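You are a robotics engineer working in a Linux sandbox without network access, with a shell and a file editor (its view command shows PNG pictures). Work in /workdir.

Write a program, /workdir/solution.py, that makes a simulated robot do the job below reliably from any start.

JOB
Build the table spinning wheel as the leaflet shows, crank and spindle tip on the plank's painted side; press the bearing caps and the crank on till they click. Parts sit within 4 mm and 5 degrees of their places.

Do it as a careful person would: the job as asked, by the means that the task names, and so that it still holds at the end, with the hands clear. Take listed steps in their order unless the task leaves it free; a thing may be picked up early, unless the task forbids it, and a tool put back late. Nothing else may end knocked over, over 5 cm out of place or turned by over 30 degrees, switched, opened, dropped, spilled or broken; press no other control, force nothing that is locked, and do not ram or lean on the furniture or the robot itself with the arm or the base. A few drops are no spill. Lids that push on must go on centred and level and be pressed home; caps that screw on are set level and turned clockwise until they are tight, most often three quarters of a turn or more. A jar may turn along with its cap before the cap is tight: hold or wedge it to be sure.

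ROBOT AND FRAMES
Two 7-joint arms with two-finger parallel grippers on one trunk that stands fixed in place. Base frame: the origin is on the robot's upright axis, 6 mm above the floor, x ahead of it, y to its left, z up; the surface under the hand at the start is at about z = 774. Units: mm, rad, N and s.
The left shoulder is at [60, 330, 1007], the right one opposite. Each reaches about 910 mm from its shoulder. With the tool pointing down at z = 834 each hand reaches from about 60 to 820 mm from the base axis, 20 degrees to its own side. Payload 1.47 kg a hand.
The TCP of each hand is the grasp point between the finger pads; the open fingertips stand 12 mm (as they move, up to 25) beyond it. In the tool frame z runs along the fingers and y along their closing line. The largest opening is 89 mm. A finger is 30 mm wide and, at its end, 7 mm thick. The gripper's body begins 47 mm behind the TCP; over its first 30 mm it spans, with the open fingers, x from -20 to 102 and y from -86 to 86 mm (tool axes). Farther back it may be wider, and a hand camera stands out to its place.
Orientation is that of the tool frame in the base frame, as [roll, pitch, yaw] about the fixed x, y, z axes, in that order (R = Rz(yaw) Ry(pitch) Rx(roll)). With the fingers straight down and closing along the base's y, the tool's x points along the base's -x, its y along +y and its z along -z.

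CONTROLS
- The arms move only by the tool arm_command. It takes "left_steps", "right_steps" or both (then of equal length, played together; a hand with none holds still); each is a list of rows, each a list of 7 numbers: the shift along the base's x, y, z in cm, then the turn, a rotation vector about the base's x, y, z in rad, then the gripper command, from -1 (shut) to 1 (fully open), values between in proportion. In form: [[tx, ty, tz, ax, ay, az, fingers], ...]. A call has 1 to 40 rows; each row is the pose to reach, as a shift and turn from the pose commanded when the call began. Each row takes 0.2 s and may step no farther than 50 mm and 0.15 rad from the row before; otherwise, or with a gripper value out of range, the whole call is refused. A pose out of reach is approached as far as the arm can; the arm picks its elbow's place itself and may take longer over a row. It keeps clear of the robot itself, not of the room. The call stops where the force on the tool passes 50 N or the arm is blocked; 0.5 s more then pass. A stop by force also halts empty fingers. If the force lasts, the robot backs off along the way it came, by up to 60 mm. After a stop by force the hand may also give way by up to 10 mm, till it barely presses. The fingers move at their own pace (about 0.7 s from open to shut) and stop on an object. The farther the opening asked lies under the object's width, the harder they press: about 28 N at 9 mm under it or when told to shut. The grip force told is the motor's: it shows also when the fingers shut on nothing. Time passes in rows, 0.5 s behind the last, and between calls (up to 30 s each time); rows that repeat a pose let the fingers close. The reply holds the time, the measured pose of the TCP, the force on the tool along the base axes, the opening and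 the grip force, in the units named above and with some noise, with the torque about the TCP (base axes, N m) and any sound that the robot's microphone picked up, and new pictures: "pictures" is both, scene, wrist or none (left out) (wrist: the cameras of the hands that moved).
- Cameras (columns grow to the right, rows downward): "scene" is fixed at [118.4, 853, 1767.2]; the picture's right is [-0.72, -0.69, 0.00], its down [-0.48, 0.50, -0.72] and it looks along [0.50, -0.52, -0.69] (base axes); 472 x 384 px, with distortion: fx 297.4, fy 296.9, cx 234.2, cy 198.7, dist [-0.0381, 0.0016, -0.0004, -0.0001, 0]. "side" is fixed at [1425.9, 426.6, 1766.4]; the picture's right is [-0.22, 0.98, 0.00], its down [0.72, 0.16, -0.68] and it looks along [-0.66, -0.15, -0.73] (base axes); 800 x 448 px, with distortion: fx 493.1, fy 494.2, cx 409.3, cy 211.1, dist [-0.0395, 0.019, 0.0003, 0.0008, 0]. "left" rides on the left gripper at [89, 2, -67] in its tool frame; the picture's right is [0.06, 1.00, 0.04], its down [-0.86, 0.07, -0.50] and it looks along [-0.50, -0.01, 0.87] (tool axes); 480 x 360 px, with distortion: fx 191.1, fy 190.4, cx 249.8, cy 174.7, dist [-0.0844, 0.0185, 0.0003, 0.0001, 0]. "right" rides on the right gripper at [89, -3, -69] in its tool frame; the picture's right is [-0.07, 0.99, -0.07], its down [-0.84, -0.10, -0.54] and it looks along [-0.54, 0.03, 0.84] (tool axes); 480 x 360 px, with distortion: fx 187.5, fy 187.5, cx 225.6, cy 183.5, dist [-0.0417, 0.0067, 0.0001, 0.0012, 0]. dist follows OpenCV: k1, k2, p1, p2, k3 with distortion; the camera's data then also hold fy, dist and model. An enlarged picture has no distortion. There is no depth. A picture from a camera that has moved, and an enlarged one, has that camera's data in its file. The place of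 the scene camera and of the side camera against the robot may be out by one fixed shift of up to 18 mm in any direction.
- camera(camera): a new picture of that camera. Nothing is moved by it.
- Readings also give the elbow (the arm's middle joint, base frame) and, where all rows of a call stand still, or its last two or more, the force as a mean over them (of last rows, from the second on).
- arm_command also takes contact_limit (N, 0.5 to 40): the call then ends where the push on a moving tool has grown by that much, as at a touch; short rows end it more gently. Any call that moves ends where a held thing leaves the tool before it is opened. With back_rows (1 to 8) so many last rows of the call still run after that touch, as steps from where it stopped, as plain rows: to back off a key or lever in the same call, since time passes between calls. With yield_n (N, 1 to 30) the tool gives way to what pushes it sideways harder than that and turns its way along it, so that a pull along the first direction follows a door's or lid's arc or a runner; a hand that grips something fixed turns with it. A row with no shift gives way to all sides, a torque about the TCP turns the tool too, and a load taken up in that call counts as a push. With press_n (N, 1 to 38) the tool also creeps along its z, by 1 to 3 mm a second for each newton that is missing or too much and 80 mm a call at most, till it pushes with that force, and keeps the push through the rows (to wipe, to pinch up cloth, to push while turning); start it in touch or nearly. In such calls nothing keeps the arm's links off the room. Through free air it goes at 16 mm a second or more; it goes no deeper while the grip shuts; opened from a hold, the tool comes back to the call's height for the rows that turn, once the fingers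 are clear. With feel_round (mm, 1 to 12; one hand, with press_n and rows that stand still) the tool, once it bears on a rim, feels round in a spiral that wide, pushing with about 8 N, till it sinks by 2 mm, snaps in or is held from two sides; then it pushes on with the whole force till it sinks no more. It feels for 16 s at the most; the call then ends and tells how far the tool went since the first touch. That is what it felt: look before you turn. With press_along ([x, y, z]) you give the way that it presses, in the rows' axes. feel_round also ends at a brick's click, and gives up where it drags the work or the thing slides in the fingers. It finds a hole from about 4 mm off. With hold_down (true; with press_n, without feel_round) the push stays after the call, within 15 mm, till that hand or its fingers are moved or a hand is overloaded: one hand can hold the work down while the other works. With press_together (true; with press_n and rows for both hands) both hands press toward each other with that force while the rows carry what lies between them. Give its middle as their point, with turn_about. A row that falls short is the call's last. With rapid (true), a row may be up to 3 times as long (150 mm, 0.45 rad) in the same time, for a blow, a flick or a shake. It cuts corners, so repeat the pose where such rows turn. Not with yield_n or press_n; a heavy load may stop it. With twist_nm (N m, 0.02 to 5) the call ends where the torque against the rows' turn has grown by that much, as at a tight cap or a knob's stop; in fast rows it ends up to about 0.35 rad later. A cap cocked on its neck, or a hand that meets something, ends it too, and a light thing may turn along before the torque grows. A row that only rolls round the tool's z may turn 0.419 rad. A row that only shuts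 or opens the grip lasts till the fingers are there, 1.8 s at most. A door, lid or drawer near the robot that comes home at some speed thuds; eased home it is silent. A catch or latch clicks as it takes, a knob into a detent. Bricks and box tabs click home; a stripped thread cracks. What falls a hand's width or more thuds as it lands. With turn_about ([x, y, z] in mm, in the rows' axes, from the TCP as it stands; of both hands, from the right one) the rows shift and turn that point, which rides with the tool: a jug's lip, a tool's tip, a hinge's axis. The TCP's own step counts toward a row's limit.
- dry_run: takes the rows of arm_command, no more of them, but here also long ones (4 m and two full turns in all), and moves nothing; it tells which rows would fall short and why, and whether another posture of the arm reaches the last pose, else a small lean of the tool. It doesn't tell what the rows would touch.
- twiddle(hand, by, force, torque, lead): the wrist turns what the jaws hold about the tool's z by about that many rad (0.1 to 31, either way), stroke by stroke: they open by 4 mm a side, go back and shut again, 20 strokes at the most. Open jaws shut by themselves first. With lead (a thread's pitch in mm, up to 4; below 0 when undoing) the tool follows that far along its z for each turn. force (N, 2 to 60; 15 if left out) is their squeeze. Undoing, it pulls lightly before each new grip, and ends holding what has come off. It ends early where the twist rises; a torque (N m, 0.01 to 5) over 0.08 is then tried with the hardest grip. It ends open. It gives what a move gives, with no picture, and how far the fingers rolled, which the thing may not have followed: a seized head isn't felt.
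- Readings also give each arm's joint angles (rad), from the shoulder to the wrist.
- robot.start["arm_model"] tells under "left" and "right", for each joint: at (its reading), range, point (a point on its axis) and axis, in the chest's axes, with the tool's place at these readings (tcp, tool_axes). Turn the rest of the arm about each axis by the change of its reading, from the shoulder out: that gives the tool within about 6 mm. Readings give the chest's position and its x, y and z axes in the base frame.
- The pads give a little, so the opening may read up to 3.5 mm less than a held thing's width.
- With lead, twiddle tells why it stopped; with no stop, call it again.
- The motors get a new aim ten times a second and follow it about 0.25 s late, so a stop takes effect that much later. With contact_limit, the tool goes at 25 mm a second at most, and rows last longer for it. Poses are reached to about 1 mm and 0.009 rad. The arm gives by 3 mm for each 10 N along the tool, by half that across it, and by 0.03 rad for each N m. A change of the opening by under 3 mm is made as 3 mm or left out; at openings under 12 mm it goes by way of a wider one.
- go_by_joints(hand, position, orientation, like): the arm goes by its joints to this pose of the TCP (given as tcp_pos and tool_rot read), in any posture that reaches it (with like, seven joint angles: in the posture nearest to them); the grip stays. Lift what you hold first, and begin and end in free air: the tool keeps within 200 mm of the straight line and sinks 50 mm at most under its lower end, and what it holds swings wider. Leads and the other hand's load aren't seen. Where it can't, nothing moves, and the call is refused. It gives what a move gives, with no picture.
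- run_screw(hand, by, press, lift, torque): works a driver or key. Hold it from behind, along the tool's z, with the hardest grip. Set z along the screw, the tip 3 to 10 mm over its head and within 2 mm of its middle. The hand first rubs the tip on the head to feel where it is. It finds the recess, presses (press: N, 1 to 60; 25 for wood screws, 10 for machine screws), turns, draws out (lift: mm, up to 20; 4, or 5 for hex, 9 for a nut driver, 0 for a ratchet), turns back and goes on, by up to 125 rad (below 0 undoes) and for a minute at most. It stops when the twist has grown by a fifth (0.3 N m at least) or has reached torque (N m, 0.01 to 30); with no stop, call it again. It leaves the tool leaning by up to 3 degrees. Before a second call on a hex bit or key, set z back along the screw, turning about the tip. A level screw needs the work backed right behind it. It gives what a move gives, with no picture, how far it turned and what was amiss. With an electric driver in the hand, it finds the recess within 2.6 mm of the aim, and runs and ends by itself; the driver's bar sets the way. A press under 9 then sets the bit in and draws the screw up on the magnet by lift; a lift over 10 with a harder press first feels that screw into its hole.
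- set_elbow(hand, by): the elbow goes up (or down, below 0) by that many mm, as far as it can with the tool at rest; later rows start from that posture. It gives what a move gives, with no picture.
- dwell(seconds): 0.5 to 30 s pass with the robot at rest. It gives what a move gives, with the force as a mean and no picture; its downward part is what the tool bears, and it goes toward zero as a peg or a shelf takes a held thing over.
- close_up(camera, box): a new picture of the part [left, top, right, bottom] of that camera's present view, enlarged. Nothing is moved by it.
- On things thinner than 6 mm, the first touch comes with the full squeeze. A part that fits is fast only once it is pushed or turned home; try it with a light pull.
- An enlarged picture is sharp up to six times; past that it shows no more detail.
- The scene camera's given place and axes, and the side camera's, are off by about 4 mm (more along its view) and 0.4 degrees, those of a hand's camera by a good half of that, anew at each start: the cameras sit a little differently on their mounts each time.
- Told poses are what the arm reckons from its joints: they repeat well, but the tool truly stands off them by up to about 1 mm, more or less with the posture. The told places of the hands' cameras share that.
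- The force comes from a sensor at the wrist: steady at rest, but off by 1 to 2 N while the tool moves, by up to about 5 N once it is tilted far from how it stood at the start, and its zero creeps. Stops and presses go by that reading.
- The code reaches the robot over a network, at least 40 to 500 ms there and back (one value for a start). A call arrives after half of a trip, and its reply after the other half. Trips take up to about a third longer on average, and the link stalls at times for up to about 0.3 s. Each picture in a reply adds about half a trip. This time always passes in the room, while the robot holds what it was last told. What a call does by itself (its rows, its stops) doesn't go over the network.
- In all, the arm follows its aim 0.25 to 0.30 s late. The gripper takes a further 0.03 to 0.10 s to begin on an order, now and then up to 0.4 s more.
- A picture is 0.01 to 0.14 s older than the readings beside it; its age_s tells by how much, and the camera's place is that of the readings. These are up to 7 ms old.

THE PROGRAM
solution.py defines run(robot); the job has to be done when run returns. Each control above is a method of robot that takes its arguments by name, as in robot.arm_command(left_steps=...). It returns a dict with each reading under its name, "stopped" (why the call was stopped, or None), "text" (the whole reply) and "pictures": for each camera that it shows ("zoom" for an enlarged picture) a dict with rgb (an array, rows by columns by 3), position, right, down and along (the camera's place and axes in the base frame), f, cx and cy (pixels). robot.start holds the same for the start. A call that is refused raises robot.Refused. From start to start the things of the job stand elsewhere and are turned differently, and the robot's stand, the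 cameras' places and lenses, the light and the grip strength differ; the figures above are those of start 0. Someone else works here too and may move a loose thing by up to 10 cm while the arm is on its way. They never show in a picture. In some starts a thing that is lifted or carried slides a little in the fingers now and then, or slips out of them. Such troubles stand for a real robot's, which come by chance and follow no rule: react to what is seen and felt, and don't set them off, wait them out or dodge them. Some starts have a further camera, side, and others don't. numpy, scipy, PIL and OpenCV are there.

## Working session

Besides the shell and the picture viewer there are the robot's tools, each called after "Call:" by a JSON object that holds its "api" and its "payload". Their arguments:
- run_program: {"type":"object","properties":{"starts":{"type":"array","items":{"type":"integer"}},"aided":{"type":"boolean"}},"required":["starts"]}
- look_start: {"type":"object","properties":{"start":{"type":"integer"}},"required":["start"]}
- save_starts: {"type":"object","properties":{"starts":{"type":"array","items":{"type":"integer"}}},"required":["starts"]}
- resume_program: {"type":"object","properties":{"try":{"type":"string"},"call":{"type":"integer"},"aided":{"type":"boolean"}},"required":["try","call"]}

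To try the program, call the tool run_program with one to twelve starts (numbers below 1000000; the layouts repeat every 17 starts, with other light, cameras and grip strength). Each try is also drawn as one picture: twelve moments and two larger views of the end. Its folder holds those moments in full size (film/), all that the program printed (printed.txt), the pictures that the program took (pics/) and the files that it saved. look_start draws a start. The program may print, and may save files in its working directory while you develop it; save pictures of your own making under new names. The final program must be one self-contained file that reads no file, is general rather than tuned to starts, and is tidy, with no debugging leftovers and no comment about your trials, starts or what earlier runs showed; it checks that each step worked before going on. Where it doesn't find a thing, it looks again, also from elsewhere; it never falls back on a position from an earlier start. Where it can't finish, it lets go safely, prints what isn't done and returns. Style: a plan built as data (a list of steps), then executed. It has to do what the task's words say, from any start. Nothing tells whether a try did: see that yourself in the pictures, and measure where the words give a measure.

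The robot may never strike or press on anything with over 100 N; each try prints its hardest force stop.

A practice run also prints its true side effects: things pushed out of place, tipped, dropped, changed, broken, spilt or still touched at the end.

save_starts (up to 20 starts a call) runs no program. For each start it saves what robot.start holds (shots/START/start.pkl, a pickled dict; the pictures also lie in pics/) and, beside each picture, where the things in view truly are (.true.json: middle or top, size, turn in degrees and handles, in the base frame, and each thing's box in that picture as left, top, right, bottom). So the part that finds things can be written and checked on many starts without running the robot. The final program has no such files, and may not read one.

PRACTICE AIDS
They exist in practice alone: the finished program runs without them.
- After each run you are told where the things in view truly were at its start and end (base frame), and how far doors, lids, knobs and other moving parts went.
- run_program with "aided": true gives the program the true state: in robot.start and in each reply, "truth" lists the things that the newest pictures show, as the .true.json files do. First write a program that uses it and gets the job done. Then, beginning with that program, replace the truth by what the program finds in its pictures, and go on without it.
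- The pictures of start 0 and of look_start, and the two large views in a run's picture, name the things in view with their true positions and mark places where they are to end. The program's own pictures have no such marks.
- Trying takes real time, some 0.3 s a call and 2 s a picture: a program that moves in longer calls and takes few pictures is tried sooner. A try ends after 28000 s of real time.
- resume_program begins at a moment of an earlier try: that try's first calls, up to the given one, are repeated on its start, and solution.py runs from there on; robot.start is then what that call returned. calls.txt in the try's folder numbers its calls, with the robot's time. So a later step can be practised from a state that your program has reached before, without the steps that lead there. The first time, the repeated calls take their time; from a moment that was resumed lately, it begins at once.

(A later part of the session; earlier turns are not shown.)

```bash
cd /workdir && wc -l src/*.py dev/* && cat src/a_*.py src/b_*.py src/c_*.py
```

```text
    91 src/a_geometry.py
   272 src/b_shapes.py
    63 src/c_parts.py
   195 src/d_vision.py
    58 src/e_gripper.py
   191 src/f_arm.py
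   129 src/g_finding.py
   140 src/h_bench.py
   148 src/i_planner.py
    66 src/j_mover.py
   180 src/k_scout.py
   117 src/l_builder.py
    60 dev/base.py
     2 dev/build.sh
    10 dev/calls.py
    16 dev/chk_survey.py
     9 dev/ed.py
    52 dev/exp1.py
     6 dev/exp2.py
     9 dev/lay.py
    45 dev/lib.py
    15 dev/mont.py
     2 dev/p.sh
    17 dev/plantest.py
    63 dev/rec.py
    22 dev/rect.py
    33 dev/refine.py
    13 dev/resume.py
     8 dev/see.py
    12 dev/sizes.py
     6 dev/truth.py
  2050 total
"""Builds the table spinning wheel with two arms, guided by the hand cameras.

Lengths are in mm, angles in rad, forces in N; a pose is a 4 x 4 matrix in the base frame.
"""
import heapq
import itertools
import re
from collections import namedtuple
from dataclasses import dataclass
from functools import cached_property, lru_cache

import cv2
import numpy as np
from scipy.optimize import least_squares
from scipy.spatial import ConvexHull, cKDTree
from scipy.spatial.transform import Rotation

# ---------------------------------------------------------------------------- poses

X, Y, Z = np.eye(3)
PI = np.pi
norm = np.linalg.norm
inv = np.linalg.inv


def unit(v):
    v = np.asarray(v, float)
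    return v / np.maximum(norm(v, axis=-1, keepdims=True), 1e-9)


def dot(a, b):
    return (a * b).sum(-1)


def rot(vector):
    return Rotation.from_rotvec(vector).as_matrix()


def rotvec(matrix):
    return Rotation.from_matrix(matrix[..., :3, :3]).as_rotvec()


def angle(a, b):
    return np.arccos(np.clip(dot(unit(a), unit(b)), -1, 1))


def swing(a, b):
    """The shortest rotation that takes direction a to direction b."""
    axis = np.cross(a, b)
    if norm(axis) < 1e-9:
        axis = np.cross(a, X if abs(unit(a)[0]) < 0.9 else Y)
    return rot(unit(axis) * angle(a, b))


def pose(rotation=np.eye(3), position=(0, 0, 0)):
    result = np.eye(4)
    result[:3, :3], result[:3, 3] = rotation, position
    return result


def apply(frame, points):
    return np.asarray(points, float) @ frame[:3, :3].T + frame[:3, 3]


def shifted(frame, by):
    result = frame.copy()
    result[..., :3, 3] += by
    return result


def heading(frame):
    return np.arctan2(frame[1, 0], frame[0, 0])


def scaled(frame, scale):
    return pose(frame[:3, :3], frame[:3, 3] * scale)


def turned(frame, rotation, about):
    return pose(rotation, about - rotation @ about) @ frame


def circle(count):
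    turn = np.arange(count) * 2 * PI / count
    return np.stack([np.cos(turn), np.sin(turn), 0 * turn], 1)


def grid(*axes):
    return np.stack(np.meshgrid(*axes, indexing="ij"), -1).reshape(-1, len(axes)).astype(float)


# ---------------------------------------------------------------------------- shapes

COLOURS = ("wood", "brown", "red", "green", "blue", "white", "brass")


class Shape:
    """A rigid thing: convex solids, with the edges and colours that a camera sees of them."""

    def __init__(self, scale=1.0, spacing=2.0):
        self.scale, self.spacing = scale, spacing
        self.planes, self.first_plane = np.zeros((0, 4), np.float32), []
        self.corners = self.surface = np.zeros((0, 3))
        self.lines = np.zeros((0, 9))   # point, tangent, way to the brighter side if known
        self.flanks = np.zeros((0, 6))  # point on a lathe axis, radius, the profile's direction
        self.skin = np.zeros((0, 4))    # point, colour

    @cached_property
    def middle(self):
        return (self.corners.min(0) + self.corners.max(0)) / 2

    @cached_property
    def radius(self):
        return norm(self.corners - self.middle, axis=1).max()

    @cached_property
    def cloud(self):
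        points = np.vstack([self.corners, self.lines[:, :3], self.surface])
        return points[np.unique(np.rint(points / 2.5), axis=0, return_index=True)[1]]

    def between(self, a, b, spacing=None):
        a, b = np.asarray(a, float), np.asarray(b, float)
        count = max(1, round(norm(b - a) / (spacing or self.spacing)))
        return a + np.multiply.outer((np.arange(count) + 0.5) / count, b - a)

    def solid(self, corners):
        corners = np.asarray(corners, float) * self.scale
        planes = ConvexHull(corners).equations
        planes = planes[np.unique(planes.round(4), axis=0, return_index=True)[1]]
        self.first_plane.append(len(self.planes))
        self.planes = np.vstack([self.planes, planes]).astype(np.float32)
        self.corners = np.vstack([self.corners, corners])

    def paint(self, points, colour):
        self.surface = np.vstack([self.surface, points * self.scale])
        if colour:
            rows = np.column_stack([points * self.scale, np.full(len(points), COLOURS.index(colour))])
            self.skin = np.vstack([self.skin, rows])

    def mark(self, points, tangent, bright):
        rows = np.hstack(np.broadcast_arrays(points * self.scale, tangent, bright))
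        self.lines = np.vstack([self.lines, rows])

    def line(self, a, b, bright=0 * Z):
        self.mark(self.between(a, b), unit(np.subtract(b, a)), bright)

    def ring(self, r, z, at=(0, 0), bright_out=0, bright_up=0):
        out = circle(max(10, round(2 * PI * r / self.spacing)))
        self.mark(out * r + [*at, z], np.cross(Z, out), out * bright_out + Z * bright_up)

    def rectangle(self, half_x, half_y, z, at=(0, 0), bright_out=0, bright_up=0):
        half = np.array([half_x, half_y, 0])
        for out in circle(4):
            middle, along = out * half + [*at, z], np.cross(Z, out) * half
            self.line(middle - along, middle + along, out * bright_out + Z * bright_up)

    def box(self, xs, ys, zs, colour=None):
        spans = xs, ys, zs
        self.solid(grid(*spans))
        for face in range(3):
            axes = [span if k == face else self.between(*span, 2 * self.spacing) for k, span in enumerate(spans)]
            self.paint(grid(*axes), colour)

    def outline(self, half_profile, half_y):
        """The edges of a profile (x, z) that is mirrored in x and drawn out along y."""
        profile = half_profile + [(-x, z) for x, z in reversed(half_profile)]
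        for (x0, z0), (x1, z1) in zip(profile, profile[1:] + profile[:1]):
            self.line((x0, -half_y, z0), (x0, half_y, z0))
            for y in (-half_y, half_y):
                self.line((x0, y, z0), (x1, y, z1))

    def lathe(self, profile, colour=None, rings=(), at=(0, 0)):
        """A body turned about z from its profile (r, z); rings are the profile's sharp corners."""
        for a, b in zip(profile, profile[1:]):
            self.solid(np.vstack([circle(12) * r + [*at, z] for r, z in (a, b)]))
            way = unit(np.subtract(b, a))
            rows = [[*np.array([*at, z, r]) * self.scale, *way] for r, z in self.between(a, b)]
            self.flanks = np.vstack([self.flanks, rows])
            for r, z in self.between(a, b, 2 * self.spacing):
                self.paint(circle(max(6, round(PI * r / self.spacing))) * r + [*at, z], colour)
        for index in rings:
            self.ring(*profile[index], at)

    def edges(self, eye):
        """The fixed edges and the outlines of the turned bodies, as seen from eye."""
        base, (r, dr, dz) = self.flanks[:, :3], self.flanks[:, 3:].T
        to_eye = eye - base
        cosine = (r + dr / dz * to_eye[:, 2]) / np.maximum(norm(to_eye[:, :2], axis=1), 1e-6)
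        rows = [self.lines]
        for side in (-1, 1):
            turn = np.arctan2(to_eye[:, 1], to_eye[:, 0]) + side * np.arccos(np.clip(cosine, -1, 1))
            out = np.stack([np.cos(turn), np.sin(turn), 0 * turn], 1)
            flank = np.hstack([base + out * r[:, None], out * dr[:, None] + np.outer(dz, Z), 0 * out])
            rows.append(flank[abs(cosine) < 0.97])
        return np.vstack(rows)

    def hides(self, points, eye, grown):
        """Which of the points have a solid between them and the eye."""
        hidden = norm(np.cross(unit(points - eye), self.middle - eye), axis=1) < self.radius + 1
        normals, offsets = self.planes[:, :3], self.planes[:, 3] - np.float32(grown)
        start = points[hidden].astype(np.float32) @ normals.T + offsets
        change = (normals @ eye.astype(np.float32) + offsets) - start
        crossing = -start / np.where(abs(change) < 1e-6, np.float32(1e-6), change)
        enter = np.maximum.reduceat(np.where(change <= -1e-6, crossing, 0), self.first_plane, axis=1)
        leave = np.minimum.reduceat(np.where(change > -1e-6, crossing, 1), self.first_plane, axis=1)
        hidden[hidden] = (enter < leave).any(1)
        return hidden


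TALL_SOCKETS = (-85, 36), (-85, -36)
SHORT_SOCKETS = (150, 26), (150, -26)
DISTAFF_HOLE = 60, 50
PEG = 60, -50
PLANK_SIZE = 380, 156, 26
BOARD_SIZE = 220, 280, 22
TENON = 16
USUAL_SCALE = 0.96


def plank_shape(scale):
    """Origin in the middle of the top face; the painted side, by the peg, is toward -y."""
    shape = Shape(scale)
    length, width, height = PLANK_SIZE
    shape.box((-length / 2, length / 2), (-width / 2, width / 2), (-height, 0))
    for sockets, half_x, half_y in ((TALL_SOCKETS, 11.5, 9.5), (SHORT_SOCKETS, 8.5, 7.5)):
        for at in sockets:
            shape.rectangle(half_x, half_y, 0, at, bright_out=1)
            shape.rectangle(half_x + 2.5, half_y + 2.5, 0, at, bright_out=-1)
    shape.ring(7.5, 0, DISTAFF_HOLE, bright_out=1)
    shape.ring(10, 0, DISTAFF_HOLE, bright_out=-1)
    shape.lathe([(4, 0), (4, 37), (2, 40)], at=PEG)
    return shape


def board_shape(scale):
    shape = Shape(scale, 6)
    length, width, height = BOARD_SIZE
    shape.box((-length / 2, length / 2), (-width / 2, width / 2), (-height, 0))
    shape.outline([(length / 2, -height), (length / 2, 0)], width / 2)
    return shape


def cradle_shape(scale, half_length, inner, outer, height):
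    shape = Shape(scale)
    for side in (-1, 1):
        shape.box((-half_length, half_length), (side * inner, side * outer), (0, height))
    return shape


def post_shape(scale, half_x, half_y, half_tenon, half_slot, slot, top):
    shape = Shape(scale)
    ys = -half_y, half_y
    shape.box((-half_tenon, half_tenon), ys, (0, TENON), "wood")
    shape.box((-half_x, half_x), ys, (TENON, slot), "wood")
    for side in (-1, 1):
        shape.box((side * half_slot, side * half_x), ys, (slot, top), "wood")
    shape.outline([(half_tenon, 0), (half_tenon, TENON), (half_x, TENON), (half_x, top - 0.3),
                   (half_slot + 2, top), (half_slot, top - 3), (half_slot, slot)], half_y)
    for z, colour in ((28.2, "red"), (33.2, "green"), (slot - 15, "red")):
        shape.skin = shape.skin[abs(shape.skin[:, 2] - z * scale) > 2]
        shape.paint(grid(shape.between(-half_x, half_x), ys, [z]), colour)
        shape.paint(grid((-half_x, half_x), shape.between(*ys), [z]), colour)
        for side in (-1, 1):
            shape.rectangle(half_x + 0.2, half_y + 0.2, z + 1.5 * side, bright_up=side)
    return shape


def tall_post_shape(scale):
    return post_shape(scale, 15, 8, 10, 5.5, 122, 138)


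def short_post_shape(scale):
    return post_shape(scale, 11, 6, 7, 3.5, 67, 79)


def wheel_shape(scale):
    """Origin in the hub, z toward the long end of the axle."""
    shape = Shape(scale, 4)
    out = circle(24)
    for a, b in zip(out, np.roll(out, 1, 0)):
        shape.solid([way * r + Z * z for way in (a, b) for r in (75.7, 88) for z in (-12, 12)])
    shape.paint(circle(60) * 88, "brown")
    for z in (-12, 12):
        shape.paint(circle(60) * 77 + Z * z, "brown")
        shape.ring(88, z)
        shape.ring(75, z)
        shape.ring(80.5, z, bright_out=1)
        shape.ring(82.5, z, bright_out=-1)
    for r in range(24, 75, 8):
        shape.paint(np.vstack([circle(r) * r + Z * z for z in (-6, 6)]), None)
    shape.spacing = 2
    shape.lathe([(9, -26), (20, -10), (20, 10), (9, 26)], "brown", rings=(0, 3))
    shape.lathe([(3.5, -49), (5, -47.5), (5, -26)], rings=(0,))
    shape.lathe([(5, 26), (5, 64.5), (3.5, 66)], rings=(2,))
    return shape


def cap_shape(scale):
    shape = Shape(scale, 1.5)
    shape.box((-18.3, 18.3), (-7.9, 7.9), (7, 11), "brass")
    for side in (-1, 1):
        shape.box((side * 15.6, side * 19.1), (-7.9, 7.9), (0, 9), "brass")
    shape.outline([(15.6, 7), (15.6, 0), (19.1, 0), (19.1, 9), (18.3, 11)], 7.9)
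    shape.lathe([(6.7, 11), (6.7, 23.5), (5.3, 25)], "brass", rings=(0, 2))
    return shape


def crank_shape(scale):
    """Origin in the mouth of the bore, z into the bore, x toward the handle."""
    shape = Shape(scale, 1.5)
    shape.lathe([(10.3, 0), (11.5, 1.2), (11.5, 17.5), (10.1, 19)], "red", rings=(0, 3))
    shape.box((10, 49), (-6, 6), (0, 7), "red")
    for z in (0.3, 6.7):
        shape.line((49, -5, z), (49, 5, z))
        for y in (-6, 6):
            shape.line((11, y, z), (48, y, z))
    shape.lathe([(4.5, 7), (7, 13), (7, 36), (4, 40)], "wood", rings=(0, 2, 3), at=(42, 0))
    return shape


def spindle_shape(scale):
    """Origin in the whorl, z toward the tip."""
    shape = Shape(scale)
    shape.lathe([(2, -41), (3, -39), (3, -19)], rings=(0,))
    shape.lathe([(7, -19), (13, -12.9), (13, -4), (10, 0), (13, 4), (13, 12.9), (7, 19)], "green", rings=(0, 1, 5, 6))
    shape.lathe([(3, 19), (3, 42)])
    shape.lathe([(3.5, 42), (6.3, 46), (7.7, 54), (6.3, 63), (3.2, 72)], "white", rings=(0, 4))
    shape.lathe([(3, 72), (3, 76), (1.7, 86)], rings=(2,))
    return shape


def distaff_shape(scale):
    shape = Shape(scale)
    shape.lathe([(4, 0), (6, 3), (6, TENON)], "wood", rings=(0,))
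    shape.lathe([(11, TENON), (11, 20), (7, 26), (8.6, 48), (6.9, 110), (12, 115), (12, 119)], "wood", rings=(0, 1, 5, 6))
    shape.lathe([(5, 119), (5, 161), (2, 165)], "wood", rings=(0, 2))
    for z in (45, 52):
        shape.paint(circle(24) * 8.8 + Z * z, "red")
        for side in (-1, 1):
            shape.ring(8.6, z + 0.9 * side, bright_up=side)
    return shape


def cone_shape(scale):
    shape = Shape(scale)
    shape.lathe([(15.5, 0), (21.5, 9), (23, 18), (22, 27), (19, 40), (13, 53), (9, 58)], "white", rings=(0,))
    shape.paint(circle(60) * 23.6 + Z * 27, "red")
    shape.ring(24.4, 26.6)
    shape.ring(6.5, 0, bright_out=1)
    shape.ring(5.4, 58, bright_out=1)
    return shape


def bobbin_shape(scale):
    shape = Shape(scale)
    shape.lathe([(15.7, 4), (15.7, 42)], "blue", rings=(0, 1))
    for z, end in ((0, 0), (42, 46)):
        shape.lathe([(17, z), (17, z + 4)], "wood", rings=(0, 1))
        shape.paint(circle(24) * 11 + Z * end, "wood")
        shape.ring(6, end, bright_out=1)
    return shape


# ---------------------------------------------------------------------------- the parts and the plan

UPRIGHT, LEVEL = np.eye(3), rot(X * PI / 2)
ROUND = 24
Grip = namedtuple("Grip", "point closing width cost")


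@dataclass(frozen=True, eq=False)
class Kind:
    name: str
    shape: object
    turns: int          # in so many turns about its z it looks the same
    stored: np.ndarray  # its pose on a parts board
    downs: tuple        # what may point down when it lies loose; it is set down on the first
    grips: tuple
    cradle: tuple = ()  # half length, inner and outer half gap and height of the cheeks that it is stored in


TALL_POST = Kind("tall post", tall_post_shape, 2, pose(UPRIGHT, Z * -17), (Y, X, -Z),
                 (Grip(Z * 119, Y, 16, 0), Grip(Z * 119, X, 30, 0.2), Grip(Z * 90, Y, 16, 0.3), Grip(Z * 90, X, 30, 0.4)))
SHORT_POST = Kind("short post", short_post_shape, 2, pose(UPRIGHT, Z * -17), (Y, X, -Z),
                  (Grip(Z * 64, Y, 12, 0), Grip(Z * 64, X, 22, 0.1)))
WHEEL = Kind("wheel", wheel_shape, 12, pose(LEVEL, Z * 90.5), (-Y, (0, -0.41, -0.91), (0, -0.54, 0.84)),
             (Grip(Y * 81, Z, 24, 0),), (45, 28, 46, 98))
CAP = Kind("bearing cap", cap_shape, 2, pose(), (-Z, Y, X, (0.73, 0, 0.68), Z),
           (Grip(Z * 8, X, 38, 0), Grip(Z * 11, Y, 16, 0.6)))
CRANK = Kind("crank", crank_shape, 1, pose(), (-Z, (0.11, 1, 0), (0.11, -1, 0), (-0.42, 0, 0.91)),
             (Grip(Z * 11, Y, 23, 0), Grip(X * 42 + Z * 26, Y, 14, 1), Grip(X * 42 + Z * 26, X, 14, 1)))
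SPINDLE = Kind("spindle", spindle_shape, ROUND, pose(LEVEL, Z * 22.8), (-Y, (0, -1, 0.15)),
               (Grip(Z * 0, X, 26, 0), Grip(Z * 54, X, 15.4, 1.5)), (12, 22, 30, 28))
DISTAFF = Kind("distaff", distaff_shape, ROUND, pose(UPRIGHT, Z * -17), (Y,),
               (Grip(Z * 146, X, 10, 0), Grip(Z * 85, X, 16, 1)))
CONE = Kind("wool cone", cone_shape, ROUND, pose(), (-Z, (0, 1, 0.17), Z), (Grip(Z * 22, X, 46, 0),))
BOBBIN = Kind("bobbin", bobbin_shape, ROUND, pose(), (-Z, Y), (Grip(Z * 42, X, 34, 0),))


@dataclass(frozen=True, eq=False)
class Step:
    name: str
    kind: Kind
    seat: np.ndarray      # the part's place in the plank's frame
    depth: float          # how far it slides in
    on: tuple = ()        # the steps whose parts bear it, if the plank does not
    clicks: bool = False
    way: tuple = (0, 0, -1)


PLAN = [
    Step("rear tall post", TALL_POST, pose(UPRIGHT, (*TALL_SOCKETS[0], -TENON)), TENON),
    Step("front tall post", TALL_POST, pose(UPRIGHT, (*TALL_SOCKETS[1], -TENON)), TENON),
    Step("wheel", WHEEL, pose(LEVEL, (-85, 0, 111)), 16, ("rear tall post", "front tall post")),
    Step("rear cap", CAP, pose(UPRIGHT, (*TALL_SOCKETS[0], 115)), 7, ("rear tall post",), clicks=True),
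    Step("front cap", CAP, pose(UPRIGHT, (*TALL_SOCKETS[1], 115)), 7, ("front tall post",), clicks=True),
    Step("crank", CRANK, pose(LEVEL @ rot(-Z * PI / 2), (-85, -52, 111)), 14, ("wheel",), clicks=True, way=(0, 1, 0)),
    Step("rear short post", SHORT_POST, pose(UPRIGHT, (*SHORT_SOCKETS[0], -TENON)), TENON),
    Step("front short post", SHORT_POST, pose(UPRIGHT, (*SHORT_SOCKETS[1], -TENON)), TENON),
    Step("spindle", SPINDLE, pose(LEVEL, (150, 0, 54)), 12, ("rear short post", "front short post")),
    Step("distaff", DISTAFF, pose(UPRIGHT, (*DISTAFF_HOLE, -TENON)), TENON),
    Step("wool cone", CONE, pose(UPRIGHT, (*DISTAFF_HOLE, 103)), 46, ("distaff",)),
    Step("bobbin", BOBBIN, pose(UPRIGHT, (*PEG, 0)), 40),
]
```

```bash
cd /workdir && cat src/d_*.py src/e_*.py src/f_*.py
```

```text
# ---------------------------------------------------------------------------- seeing

DIRECTIONS = 12
Fit = namedtuple("Fit", "pose support seen information")


def camera_pose(picture):
    axes = np.column_stack([picture["right"], picture["down"], picture["along"]])
    return pose(rot(rotvec(axes)), picture["position"])


def ramp(value, low, high):
    return np.clip((value - low) / (high - low), 0, 1)


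def colour_likeness(rgb):
    """For each of COLOURS, how well each pixel agrees with it (0 to 1)."""
    hue, saturation, value = cv2.split(cv2.cvtColor(rgb, cv2.COLOR_RGB2HSV))

    def band(low, high, soft):
        off = abs((hue - (low + high) / 2 + 180) % 360 - 180) - (high - low) / 2
        return ramp(off, soft, 0)

    lit = ramp(value, 0.06, 0.14)
    return [lit * like for like in (
        band(22, 46, 8) * ramp(saturation, 0.05, 0.15),
        band(5, 30, 10) * ramp(saturation, 0.2, 0.45),
        band(-25, 12, 10) * ramp(saturation, 0.35, 0.55),
        band(75, 185, 25) * ramp(saturation, 0.1, 0.25),
        band(200, 255, 20) * ramp(saturation, 0.2, 0.35),
        ramp(saturation, 0.6, 0.4) * ramp(value, 0.15, 0.35),
        band(39, 60, 8) * ramp(saturation, 0.35, 0.55))]


class View:
    """An enlarged picture of a hand camera, with the camera's corrected pose."""

    def __init__(self, picture, correction, balance):
        self.told = camera_pose(picture)
        self.pose = self.told @ correction
        self.f = picture["f"]
        self.centre = np.array([picture["cx"], picture["cy"]]) - 0.5
        self.rgb = np.asarray(picture["rgb"], np.float32) / 255
        self.size = np.array(self.rgb.shape[1::-1])
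        self.lab = cv2.GaussianBlur(cv2.cvtColor(self.rgb, cv2.COLOR_RGB2Lab), (0, 0), 0.8)
        self.balance = balance
        self.cached_cues = {}

    @property
    def eye(self):
        return self.pose[:3, 3]

    def local(self, points):
        return (points - self.eye) @ self.pose[:3, :3]

    def project(self, points):
        local = self.local(points)
        return local[..., :2] / np.maximum(local[..., 2:], 1) * self.f + self.centre

    def pixel_size(self, points):
        return np.maximum(self.local(points)[..., 2], 1) / self.f

    def frames(self, points):
        pixels = self.project(points)
        return ((pixels > 2) & (pixels < self.size - 3)).all(-1)

    def on_level(self, pixels, z):
        rays = np.column_stack([(pixels - self.centre) / self.f, np.ones(len(pixels))]) @ self.pose[:3, :3].T
        return self.eye + rays * ((z - self.eye[2]) / np.minimum(rays[:, 2:], -1e-3))

    def unhidden(self, points, blockers):
        """Which points of the first blocker show in the picture."""
        keep = self.frames(points)
        for k, (shape, frame) in enumerate(blockers):
            back = inv(frame)
            keep[keep] = ~shape.hides(apply(back, points[keep]), apply(back, self.eye), -1 if k else -0.25)
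        return keep

    def edges(self, shape, frame, blockers, most=None):
        """The visible edge points, their normals in the picture, and which way along them is brighter."""
        rows = thinned(shape.edges(apply(inv(frame), self.eye)), most)
        rows = rows[self.unhidden(apply(frame, rows[:, :3]), [(shape, frame), *blockers])]
        points = apply(frame, rows[:, :3])
        pixels = self.project(points)
        along = self.project(points + rows[:, 3:6] @ frame[:3, :3].T) - pixels
        normals = unit(along)[:, ::-1] * [1, -1]
        bright = np.sign(dot(self.project(points + rows[:, 6:] @ frame[:3, :3].T) - pixels, normals))
        keep = norm(along, axis=1) * self.pixel_size(points) > 0.25
        return points[keep], normals[keep], bright[keep]

    def skin(self, shape, frame, blockers, most=None):
        rows = thinned(shape.skin, most)
        points = apply(frame, rows[:, :3])
        keep = self.unhidden(points, [(shape, frame), *blockers])
        return points[keep], rows[keep, 3].astype(int)

    def match(self, points, normals, bright, reach):
        """How far along its normal (mm) each point's edge shows, and how clearly (0 to 1)."""
        size = self.pixel_size(points)
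        width = np.maximum(reach / size, 1.2)[:, None]
        half = int(min(np.median(width) * 1.5, 30)) + 3
        offsets = np.arange(-half, half + 1.0)
        line = self.project(points)[:, None] + normals[:, None] * offsets[:, None]
        aside = (normals[:, ::-1] * [1, -1])[:, None]
        profile = sum(cv2.remap(self.lab, (line + aside * k).astype(np.float32), None, cv2.INTER_LINEAR,
                                borderMode=cv2.BORDER_REPLICATE) for k in (-2, -0.7, 0.7, 2)) / 4
        change = profile[:, 2:] - profile[:, :-2]
        strength = norm(change, axis=2)
        before, here, after = strength[:, :-2], strength[:, 1:-1], strength[:, 2:]
        peak = (here >= before) & (here > after) & (change[:, 1:-1, 0] * bright[:, None] >= 0)
        where = offsets[2:-2] + 0.5 * (before - after) / np.minimum(before - 2 * here + after, -1e-6) * peak
        clarity = peak * here ** 2 / (here ** 2 + 3.5 ** 2) * (abs(where) < 1.5 * width)
        best = np.arange(len(points)), (clarity * here ** 0.3 * np.exp(-(where / width) ** 2)).argmax(1)
        return where[best] * size, clarity[best]

    def cues(self, shrink):
        """Maps of the shrunk picture: an edge in each direction, then the likeness to each colour."""
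        if shrink not in self.cached_cues:
            rgb = cv2.resize(self.rgb, None, fx=1 / shrink, fy=1 / shrink, interpolation=cv2.INTER_AREA)
            lab = cv2.GaussianBlur(cv2.cvtColor(rgb, cv2.COLOR_RGB2Lab), (0, 0), 0.6)
            gx, gy = (cv2.Scharr(lab, -1, *order) / 16 for order in ((1, 0), (0, 1)))
            xx, xy, yy = dot(gx, gx), dot(gx, gy), dot(gy, gy)
            total = xx + yy + 1e-6
            maps = []
            for c, s, _ in circle(2 * DIRECTIONS)[:DIRECTIONS]:
                share = (xx * c * c + 2 * xy * c * s + yy * s * s) / total
                edge = cv2.dilate(share ** 6 * total / (total + 5.0 ** 2), np.ones((2, 2)))
                maps.append(cv2.blur(edge, (2, 2), anchor=(0, 0)))
            maps = np.pad(np.array(maps + colour_likeness(rgb * np.float32(self.balance))), ((0, 0), (1, 1), (1, 1)))
            self.cached_cues[shrink] = (maps * 255).astype(np.uint8)
        return self.cached_cues[shrink]

    def likeness(self, shape, frame, shifts, step, blockers):
        """How well the picture agrees with the shape at each shift of its pose (0 to 1)."""
        shrink = max(1.0, round(2 * 0.6 * step / self.pixel_size(apply(frame, shape.middle))) / 2)
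        cues = self.cues(shrink)
        moves = (shifts @ self.pose[:3, :3]).astype(np.float32)
        centre = ((self.centre + 0.5) / shrink + 1).astype(np.float32)

        def mean_cue(points, channels):
            if len(points) < 6:
                return np.zeros(len(shifts))
            local = self.local(points).astype(np.float32)
            gain = np.float32(self.f / shrink) / np.maximum(local[:, 2:] + moves[:, 2], 1)
            u, v = (np.clip((local[:, k, None] + moves[:, k]) * gain + centre[k], 0, cues.shape[2 - k] - 1)
                    .astype(np.int32) for k in (0, 1))
            index = (channels.astype(np.int32)[:, None] * cues.shape[1] + v) * cues.shape[2] + u
            return cues.take(index).sum(0, dtype=np.int32) / (255 * (len(points) + 2))

        points, normals, _ = self.edges(shape, frame, blockers, 200)
        directions = np.rint(np.arctan2(normals[:, 1], normals[:, 0]) * DIRECTIONS / PI) % DIRECTIONS
        spots, colours = self.skin(shape, frame, blockers, 80)
        return mean_cue(points, directions) * (0.3 + 0.7 * mean_cue(spots, DIRECTIONS + colours))


def thinned(rows, most):
    if most is None or len(rows) <= most:
        return rows
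    return rows[(np.arange(most) * 0.6180339887 % 1 * len(rows)).astype(int)]


def fit(shape, start, sights, slack, axes=np.eye(3), pivot=None, reaches=(3, 2, 1.2, 0.8, 0.6)):
    """Moves a pose till the shape's edges lie on those of the pictures.

    sights are pairs of a view and what may hide the shape in it. slack is how far the start may
    be off: three shifts along the axes, then three turns round them at the pivot.
    """
    pivot = shape.middle if pivot is None else pivot
    frame = start.copy()
    whiten = np.kron(np.eye(2), axes.T) / np.asarray(slack, float)[:, None]
    for reach in reaches:
        centre = apply(frame, pivot)
        rows = []
        for view, blockers in sights:
            points, normals, bright = view.edges(shape, frame, blockers)
            if len(points):
                slopes = (view.project(points) - view.centre) / view.f
                push = np.column_stack([normals, -dot(normals, slopes)]) @ view.pose[:3, :3].T
                rows.append(np.column_stack([push, np.cross(points - centre, push), view.pixel_size(points),
                                             *view.match(points, normals, bright, reach)]))
        if not rows:
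            return Fit(start, 0.0, 0, np.zeros((6, 6)))
        rows = np.vstack(rows)
        jacobian, (size, gap, clarity) = rows[:, :6], rows[:, 6:].T
        drift = whiten @ np.r_[centre - apply(start, pivot), rotvec(frame @ inv(start))]
        move = np.zeros(6)
        for tolerance in (1.5, 0.8, 0.5, 0.4):
            miss = (gap - jacobian @ move) / (tolerance * np.maximum(reach, 1.5 * size))
            weighted = jacobian.T * (clarity / (1 + miss ** 2) ** 2 / (0.5 ** 2 + size ** 2))
            move = np.linalg.solve(weighted @ jacobian + whiten.T @ whiten, weighted @ gap - whiten.T @ drift)
        frame = shifted(turned(frame, rot(move[3:]), centre), move[:3])
    support = np.mean(clarity * (abs(gap - jacobian @ move) < np.maximum(0.5, size)))
    return Fit(frame, support, len(rows), weighted @ jacobian)


# ---------------------------------------------------------------------------- the gripper

FULL_OPENING = 89.0
LEAST_GAP = 1.5


def fingertip(opening):
    """How far the fingertips stand beyond the TCP; they swing on links 55 mm long."""
    return np.sqrt(55 ** 2 - (opening / 2 - 8.9) ** 2) - 30


def gripper_boxes(opening):
    """The hand as boxes (x range, y range, z range) in the tool frame; the first twelve are the fingers."""
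    tip, pad = fingertip(opening), opening / 2
    finger = [((-15, 15), (pad, pad + 7), (tip - 38, tip)),
              ((-8, 8), (pad + 7, pad + 14), (tip - 50, tip - 8)),
              ((-15, 15), (pad + 4, pad + 19), (tip - 53, tip - 38)),
              ((-15, 15), (pad + 6, pad + 28), (tip - 62, tip - 49)),
              ((-12, 12), (pad + 8, pad + 49 - opening / 13), (tip - 85, tip - 58)),
              ((-15, 15), (10, max(pad + 8, 26)), (-50, tip - 50))]
    boxes = [(xs, sorted(side * y for y in ys), zs) for xs, ys, zs in finger for side in (-1, 1)]
    return np.array(boxes + [((-21, 21), (-50, 50), (-75, -47)),
                             ((-29, 29), (-51, 51), (-105, -75)),
                             ((-38, 38), (-51, 51), (-150, -105)),
                             ((-56, -29), (-18, 18), (-118, -78)),
                             ((78, 112), (-17, 17), (-96, -59)),
                             ((38, 85), (-8, 8), (-125, -85)),
                             ((-46, 46), (-46, 46), (-290, -150))], np.float32)


@lru_cache(None)
def gripper_shape(opening):
    """What the hand hides from its own camera."""
    shape = Shape()
    for box in gripper_boxes(opening)[:13]:
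        shape.solid(grid(*(box + [-1.8, 1.8])))
    return shape


@lru_cache(None)
def gripper_points(opening):
    points = []
    for box in gripper_boxes(opening):
        spacing = 8 if box[2, 1] > -40 else 15
        inside = grid(*[np.linspace(low, high, int((high - low) / spacing) + 2) for low, high in box])
        points.append(inside[np.isclose(inside[:, :, None], box).any((1, 2))])
    return np.vstack(points)


def gripper_gap(tool, opening, cloud):
    """The distance from the hand to the nearest of the points, up to 20 mm."""
    local = ((cloud - tool[:3, 3]) @ tool[:3, :3]).astype(np.float32)
    local = local[(abs(local - [28, 0, -130]) < [104, opening / 2 + 70, 175]).all(1)]
    boxes = gripper_boxes(opening)
    outside = np.maximum(abs(local[:, None] - boxes.mean(2)) - np.ptp(boxes, axis=2) / 2, 0)
    return float(np.sqrt(np.einsum("pbk,pbk->pb", outside, outside).min(initial=400)))


# ---------------------------------------------------------------------------- the arms

UPPER_ARM, ELBOW_OFFSET, FOREARM, FOREARM_OFFSET, WRIST_OFFSET, HAND_LENGTH = 293, 52.5, 342.5, 77.5, 76, 246.8
LONGEST_STRETCH = 636
DOWN = np.diag([1.0, -1.0, -1.0])
Posture = namedtuple("Posture", "stretch bend twist roll radial wrist elbow")


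class Trouble(Exception):
    """Something did not go as planned; the step may be tried again."""


class Dropped(Trouble):
    """The part has left the fingers."""


class Arm:
    """One arm with its gripper and camera. All arms share the newest readings."""

    def __init__(self, robot, name, readings):
        self.robot, self.name, self.readings = robot, name, readings
        self.side = 1 if name == "left" else -1
        self.shoulder = np.add(readings["chest position"], robot.start["arm_model"][name]["point"][0])
        self.lens = robot.start["pictures"].get(name) or robot.camera(camera=name)["pictures"][name]
        self.mount = inv(self.pose) @ camera_pose(self.lens)
        self.correction, self.balance = np.eye(4), np.ones(3)
        self.asked_opening = self.opening
        self.load = None

    def reading(self, what):
        return np.array(self.readings[f"{self.name}_{what}"], float)

    @property
    def pose(self):
        return pose(Rotation.from_euler("xyz", self.reading("tool_rot")).as_matrix(), self.reading("tcp_pos"))

    @property
    def opening(self):
        return float(self.reading("gripper_width"))

    @property
    def body(self):
        """Points on the hand and on what it holds, in the tool frame."""
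        hand = gripper_points(round(max(self.opening, self.asked_opening)))
        return np.vstack([hand, apply(self.load.offset, thinned(self.load.part.shape.cloud, 1500))]) if self.load else hand

    def posture(self, tools):
        """The arm's posture, elbow up, for one tool pose or many."""
        x, z, position = (tools[..., :3, k] for k in (0, 2, 3))
        upper, fore = np.hypot(UPPER_ARM, ELBOW_OFFSET), np.hypot(FOREARM, FOREARM_OFFSET)
        flange = position - HAND_LENGTH * z - self.shoulder
        forearm = unit(flange * [1, 1, 0])
        for _ in range(7):
            radial = unit(forearm - dot(forearm, z)[..., None] * z)
            wrist = flange - WRIST_OFFSET * radial
            stretch, out = norm(wrist, axis=-1), unit(wrist * [1, 1, 0])
            corner = np.arccos(np.clip((fore ** 2 + stretch ** 2 - upper ** 2) / (2 * fore * stretch), -1, 1))
            slope = (angle(wrist, Z) + corner)[..., None]
            lean = slope + np.arctan2(FOREARM_OFFSET, FOREARM)
            forearm = out * np.sin(lean) + Z * np.cos(lean)
        elbow = wrist - fore * (out * np.sin(slope) + Z * np.cos(slope))
        roll = np.arctan2(dot(np.cross(radial, x), z), dot(radial, x))
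        twist = angle(np.cross(forearm, z), np.cross(Z, out))
        return Posture(stretch, angle(forearm, z), twist, roll, radial, wrist + self.shoulder, elbow + self.shoulder)

    def strain(self, tools, leeway=0):
        """A cost for awkward postures; infinite where the pose is out of reach."""
        posture = self.posture(tools)
        out = norm((posture.wrist - self.shoulder)[..., :2], axis=-1)
        cost = (0.1 * abs(posture.roll) + 3 * np.maximum(abs(posture.roll) - 2.6, 0)
                + 0.02 * np.maximum(posture.stretch - 600, 0) + 2 * np.maximum(0.7 - posture.bend, 0)
                + 0.005 * np.maximum(280 - out, 0))
        reached = ((posture.stretch < LONGEST_STRETCH + 5 * leeway) & (posture.twist < 1.6 + 0.3 * leeway)
                   & (posture.bend > 0.35 - 0.15 * leeway) & (posture.bend < 2.8)
                   & (out > 210 - 30 * leeway) & (posture.wrist[..., 0] > 180 - 20 * leeway))
        return np.where(reached, cost, np.inf)

    def links(self, tools):
        """Points along the middle of the wrist and the forearm."""
        posture = self.posture(tools)
        flange = posture.wrist + WRIST_OFFSET * posture.radial
        return np.concatenate([np.linspace(flange, posture.wrist, 3, axis=-2),
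                               np.linspace(posture.wrist, posture.elbow, 10, axis=-2)], axis=-2)

    def sweep(self, stations):
        """Closely spaced poses through four stations, with the wrist rolling the way its joint allows."""
        rolls = self.posture(np.array(stations)).roll
        wound = -self.side * self.reading("joint angles")[6]
        rolls = np.r_[np.unwrap([wound, *rolls[:2]])[1:], np.unwrap(rolls[:1:-1])[::-1]]
        path = [stations[0][None]]
        for a, b, roll_a, roll_b in zip(stations, stations[1:], rolls, rolls[1:]):
            distance = norm((b - a)[:3, 3])
            count = int(max(distance / 12, (abs(roll_b - roll_a) + 2 * angle(a[:3, 2], b[:3, 2])) / 0.07)) + 1
            share = np.arange(1, count + 1) / count
            tools = a + (b - a) * share[:, None, None]
            z = tools[:, :3, 2] = unit(tools[:, :3, 2])
            roll, radial = (roll_a + (roll_b - roll_a) * share)[:, None], self.posture(tools).radial
            tools[:, :3, 0] = radial * np.cos(roll) + np.cross(z, radial) * np.sin(roll)
            tools[:, :3, 1] = np.cross(z, tools[:, :3, 0])
            path.append(tools)
        return np.concatenate(path)

    def command(self, rows, **options):
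        """Plays rows of shift (mm) and turn from the commanded pose."""
        fingers = float(np.clip(2 * self.asked_opening / FULL_OPENING - 1, -1, 1))
        steps = [[*(np.array(row) / [10, 10, 10, 1, 1, 1]).tolist(), fingers] for row in rows]
        return self.digest(self.robot.arm_command(**{f"{self.name}_steps": steps}, **options))

    def digest(self, reply):
        self.readings.update(reply)
        if self.load and self.opening < 0.4 * self.load.width:
            raise Dropped(f"the {self.load.part.kind.name} left the fingers")
        return reply

    def follow(self, path, pace=35.0, turn_pace=0.13):
        """Moves through the poses in free air, by at most so much a row."""
        path = np.array([self.pose, *path])
        turns = rotvec(path[1:] @ inv(path[:-1]))
        lengths = np.maximum(norm(np.diff(path[:, :3, 3], axis=0), axis=1) / pace, norm(turns, axis=1) / turn_pace)
        marks = np.r_[0, np.cumsum(lengths + 1e-9)]
        ease = min(0.5, marks[-1] / 3)
        stops = np.r_[np.linspace(ease, marks[-1] - ease, int(marks[-1] - 2 * ease) + 2), marks[-1]]
        poses = []
        for place in np.interp(stops, marks, np.arange(len(marks))):
            k = min(int(place), len(turns) - 1)
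            share = place - k
            poses.append(pose(rot(turns[k] * share) @ path[k, :3, :3], (path[k] + (path[k + 1] - path[k]) * share)[:3, 3]))
        base = path[0]
        for first in range(0, len(poses), 40):
            chunk = poses[first:first + 40]
            reply = self.command([np.r_[(tool - base)[:3, 3], rotvec(tool @ inv(base))] for tool in chunk])
            base = chunk[-1]
            if reply["stopped"]:
                raise Trouble(reply["stopped"])
            if "out of reach" in reply["text"]:
                raise Trouble(f"the {self.name} arm fell short")

    def nudge(self, by, pace=20.0, **options):
        count = min(40, int(norm(by) / pace) + 1)
        return self.command([np.r_[np.multiply(by, (k + 1) / count), 0, 0, 0] for k in range(count)], **options)

    def settle(self, target, point=(0, 0, 0)):
        """Goes to a pose nearby and corrects it till the given point of the tool frame is right."""
        for _ in range(3):
            if (norm(apply(target, point) - apply(self.pose, point)) < 0.3
                    and norm(rotvec(target @ inv(self.pose))) < 0.008):
                return
            self.follow([target], pace=15)

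    def grip(self, opening):
        self.asked_opening = min(opening, FULL_OPENING)
        return self.command(np.zeros((2, 6)))

    def unwind(self):
        """Brings the elbow back over the line from shoulder to wrist; only in free air."""
        posture, joints = self.posture(self.pose), self.reading("joint angles")
        out = unit((posture.wrist - self.shoulder) * [1, 1, 0])
        upper = posture.elbow - self.shoulder
        like = [-self.side * np.arctan2(out[1], out[0]),
                np.arctan2(upper @ out, upper[2]) - np.arctan2(ELBOW_OFFSET, UPPER_ARM),
                0, joints[3], 0, posture.bend, -self.side * np.clip(posture.roll, -2.9, 2.9)]
        self.digest(self.robot.go_by_joints(hand=self.name, position=self.reading("tcp_pos").tolist(),
                                            orientation=self.reading("tool_rot").tolist(),
                                            like=[float(joint) for joint in like]))

    def look(self, points, margin=6.0):
        """An enlarged picture that takes in the points and so many mm round them."""
        camera, lens = self.pose @ self.mount @ self.correction, self.lens
        local = apply(inv(camera), np.atleast_2d(points))
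        local = np.vstack([local + way * margin for way in circle(4)])
        slopes = np.clip(local[:, :2] / np.maximum(local[:, 2:], 10), -1.4, 1.4)
        squared = dot(slopes, slopes)[:, None]
        k1, k2 = lens.get("dist", (0, 0))[:2]
        pixels = slopes * (1 + k1 * squared + k2 * squared ** 2) * lens["f"] + [lens["cx"], lens["cy"]]
        size = np.array(lens["rgb"].shape[1::-1])
        low, high = np.clip(pixels.min(0), 0, size), np.clip(pixels.max(0), 0, size)
        half = size / 2 * max(((high - low) / size).max(), 1 / 6)
        middle = np.clip((low + high) / 2, half, size - half)
        box = np.rint(np.r_[middle - half, middle + half]).astype(int).tolist()
        return View(self.robot.close_up(camera=self.name, box=box)["pictures"]["zoom"], self.correction, self.balance)

    def viewpoints(self, target, distance):
        """Tool poses from which the camera has the target in its free field at that distance."""
        choices = grid(np.arange(24) * PI / 12, np.arange(-0.8, 0.5, 0.2), (-0.35, 0, 0.35), (-0.45, -0.1))
        tools = np.tile(np.eye(4), (len(choices), 1, 1))
        tools[:, :3, :3] = Rotation.from_euler("ZYX", choices[:, :3]).as_matrix() @ DOWN
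        seen_at = apply(self.mount, unit(np.outer(choices[:, 3], Y) + Z) * distance)
        tools[:, :3, 3] = target - np.einsum("nij,nj->ni", tools[:, :3, :3], seen_at)
        return tools[np.isfinite(self.strain(tools))]
```

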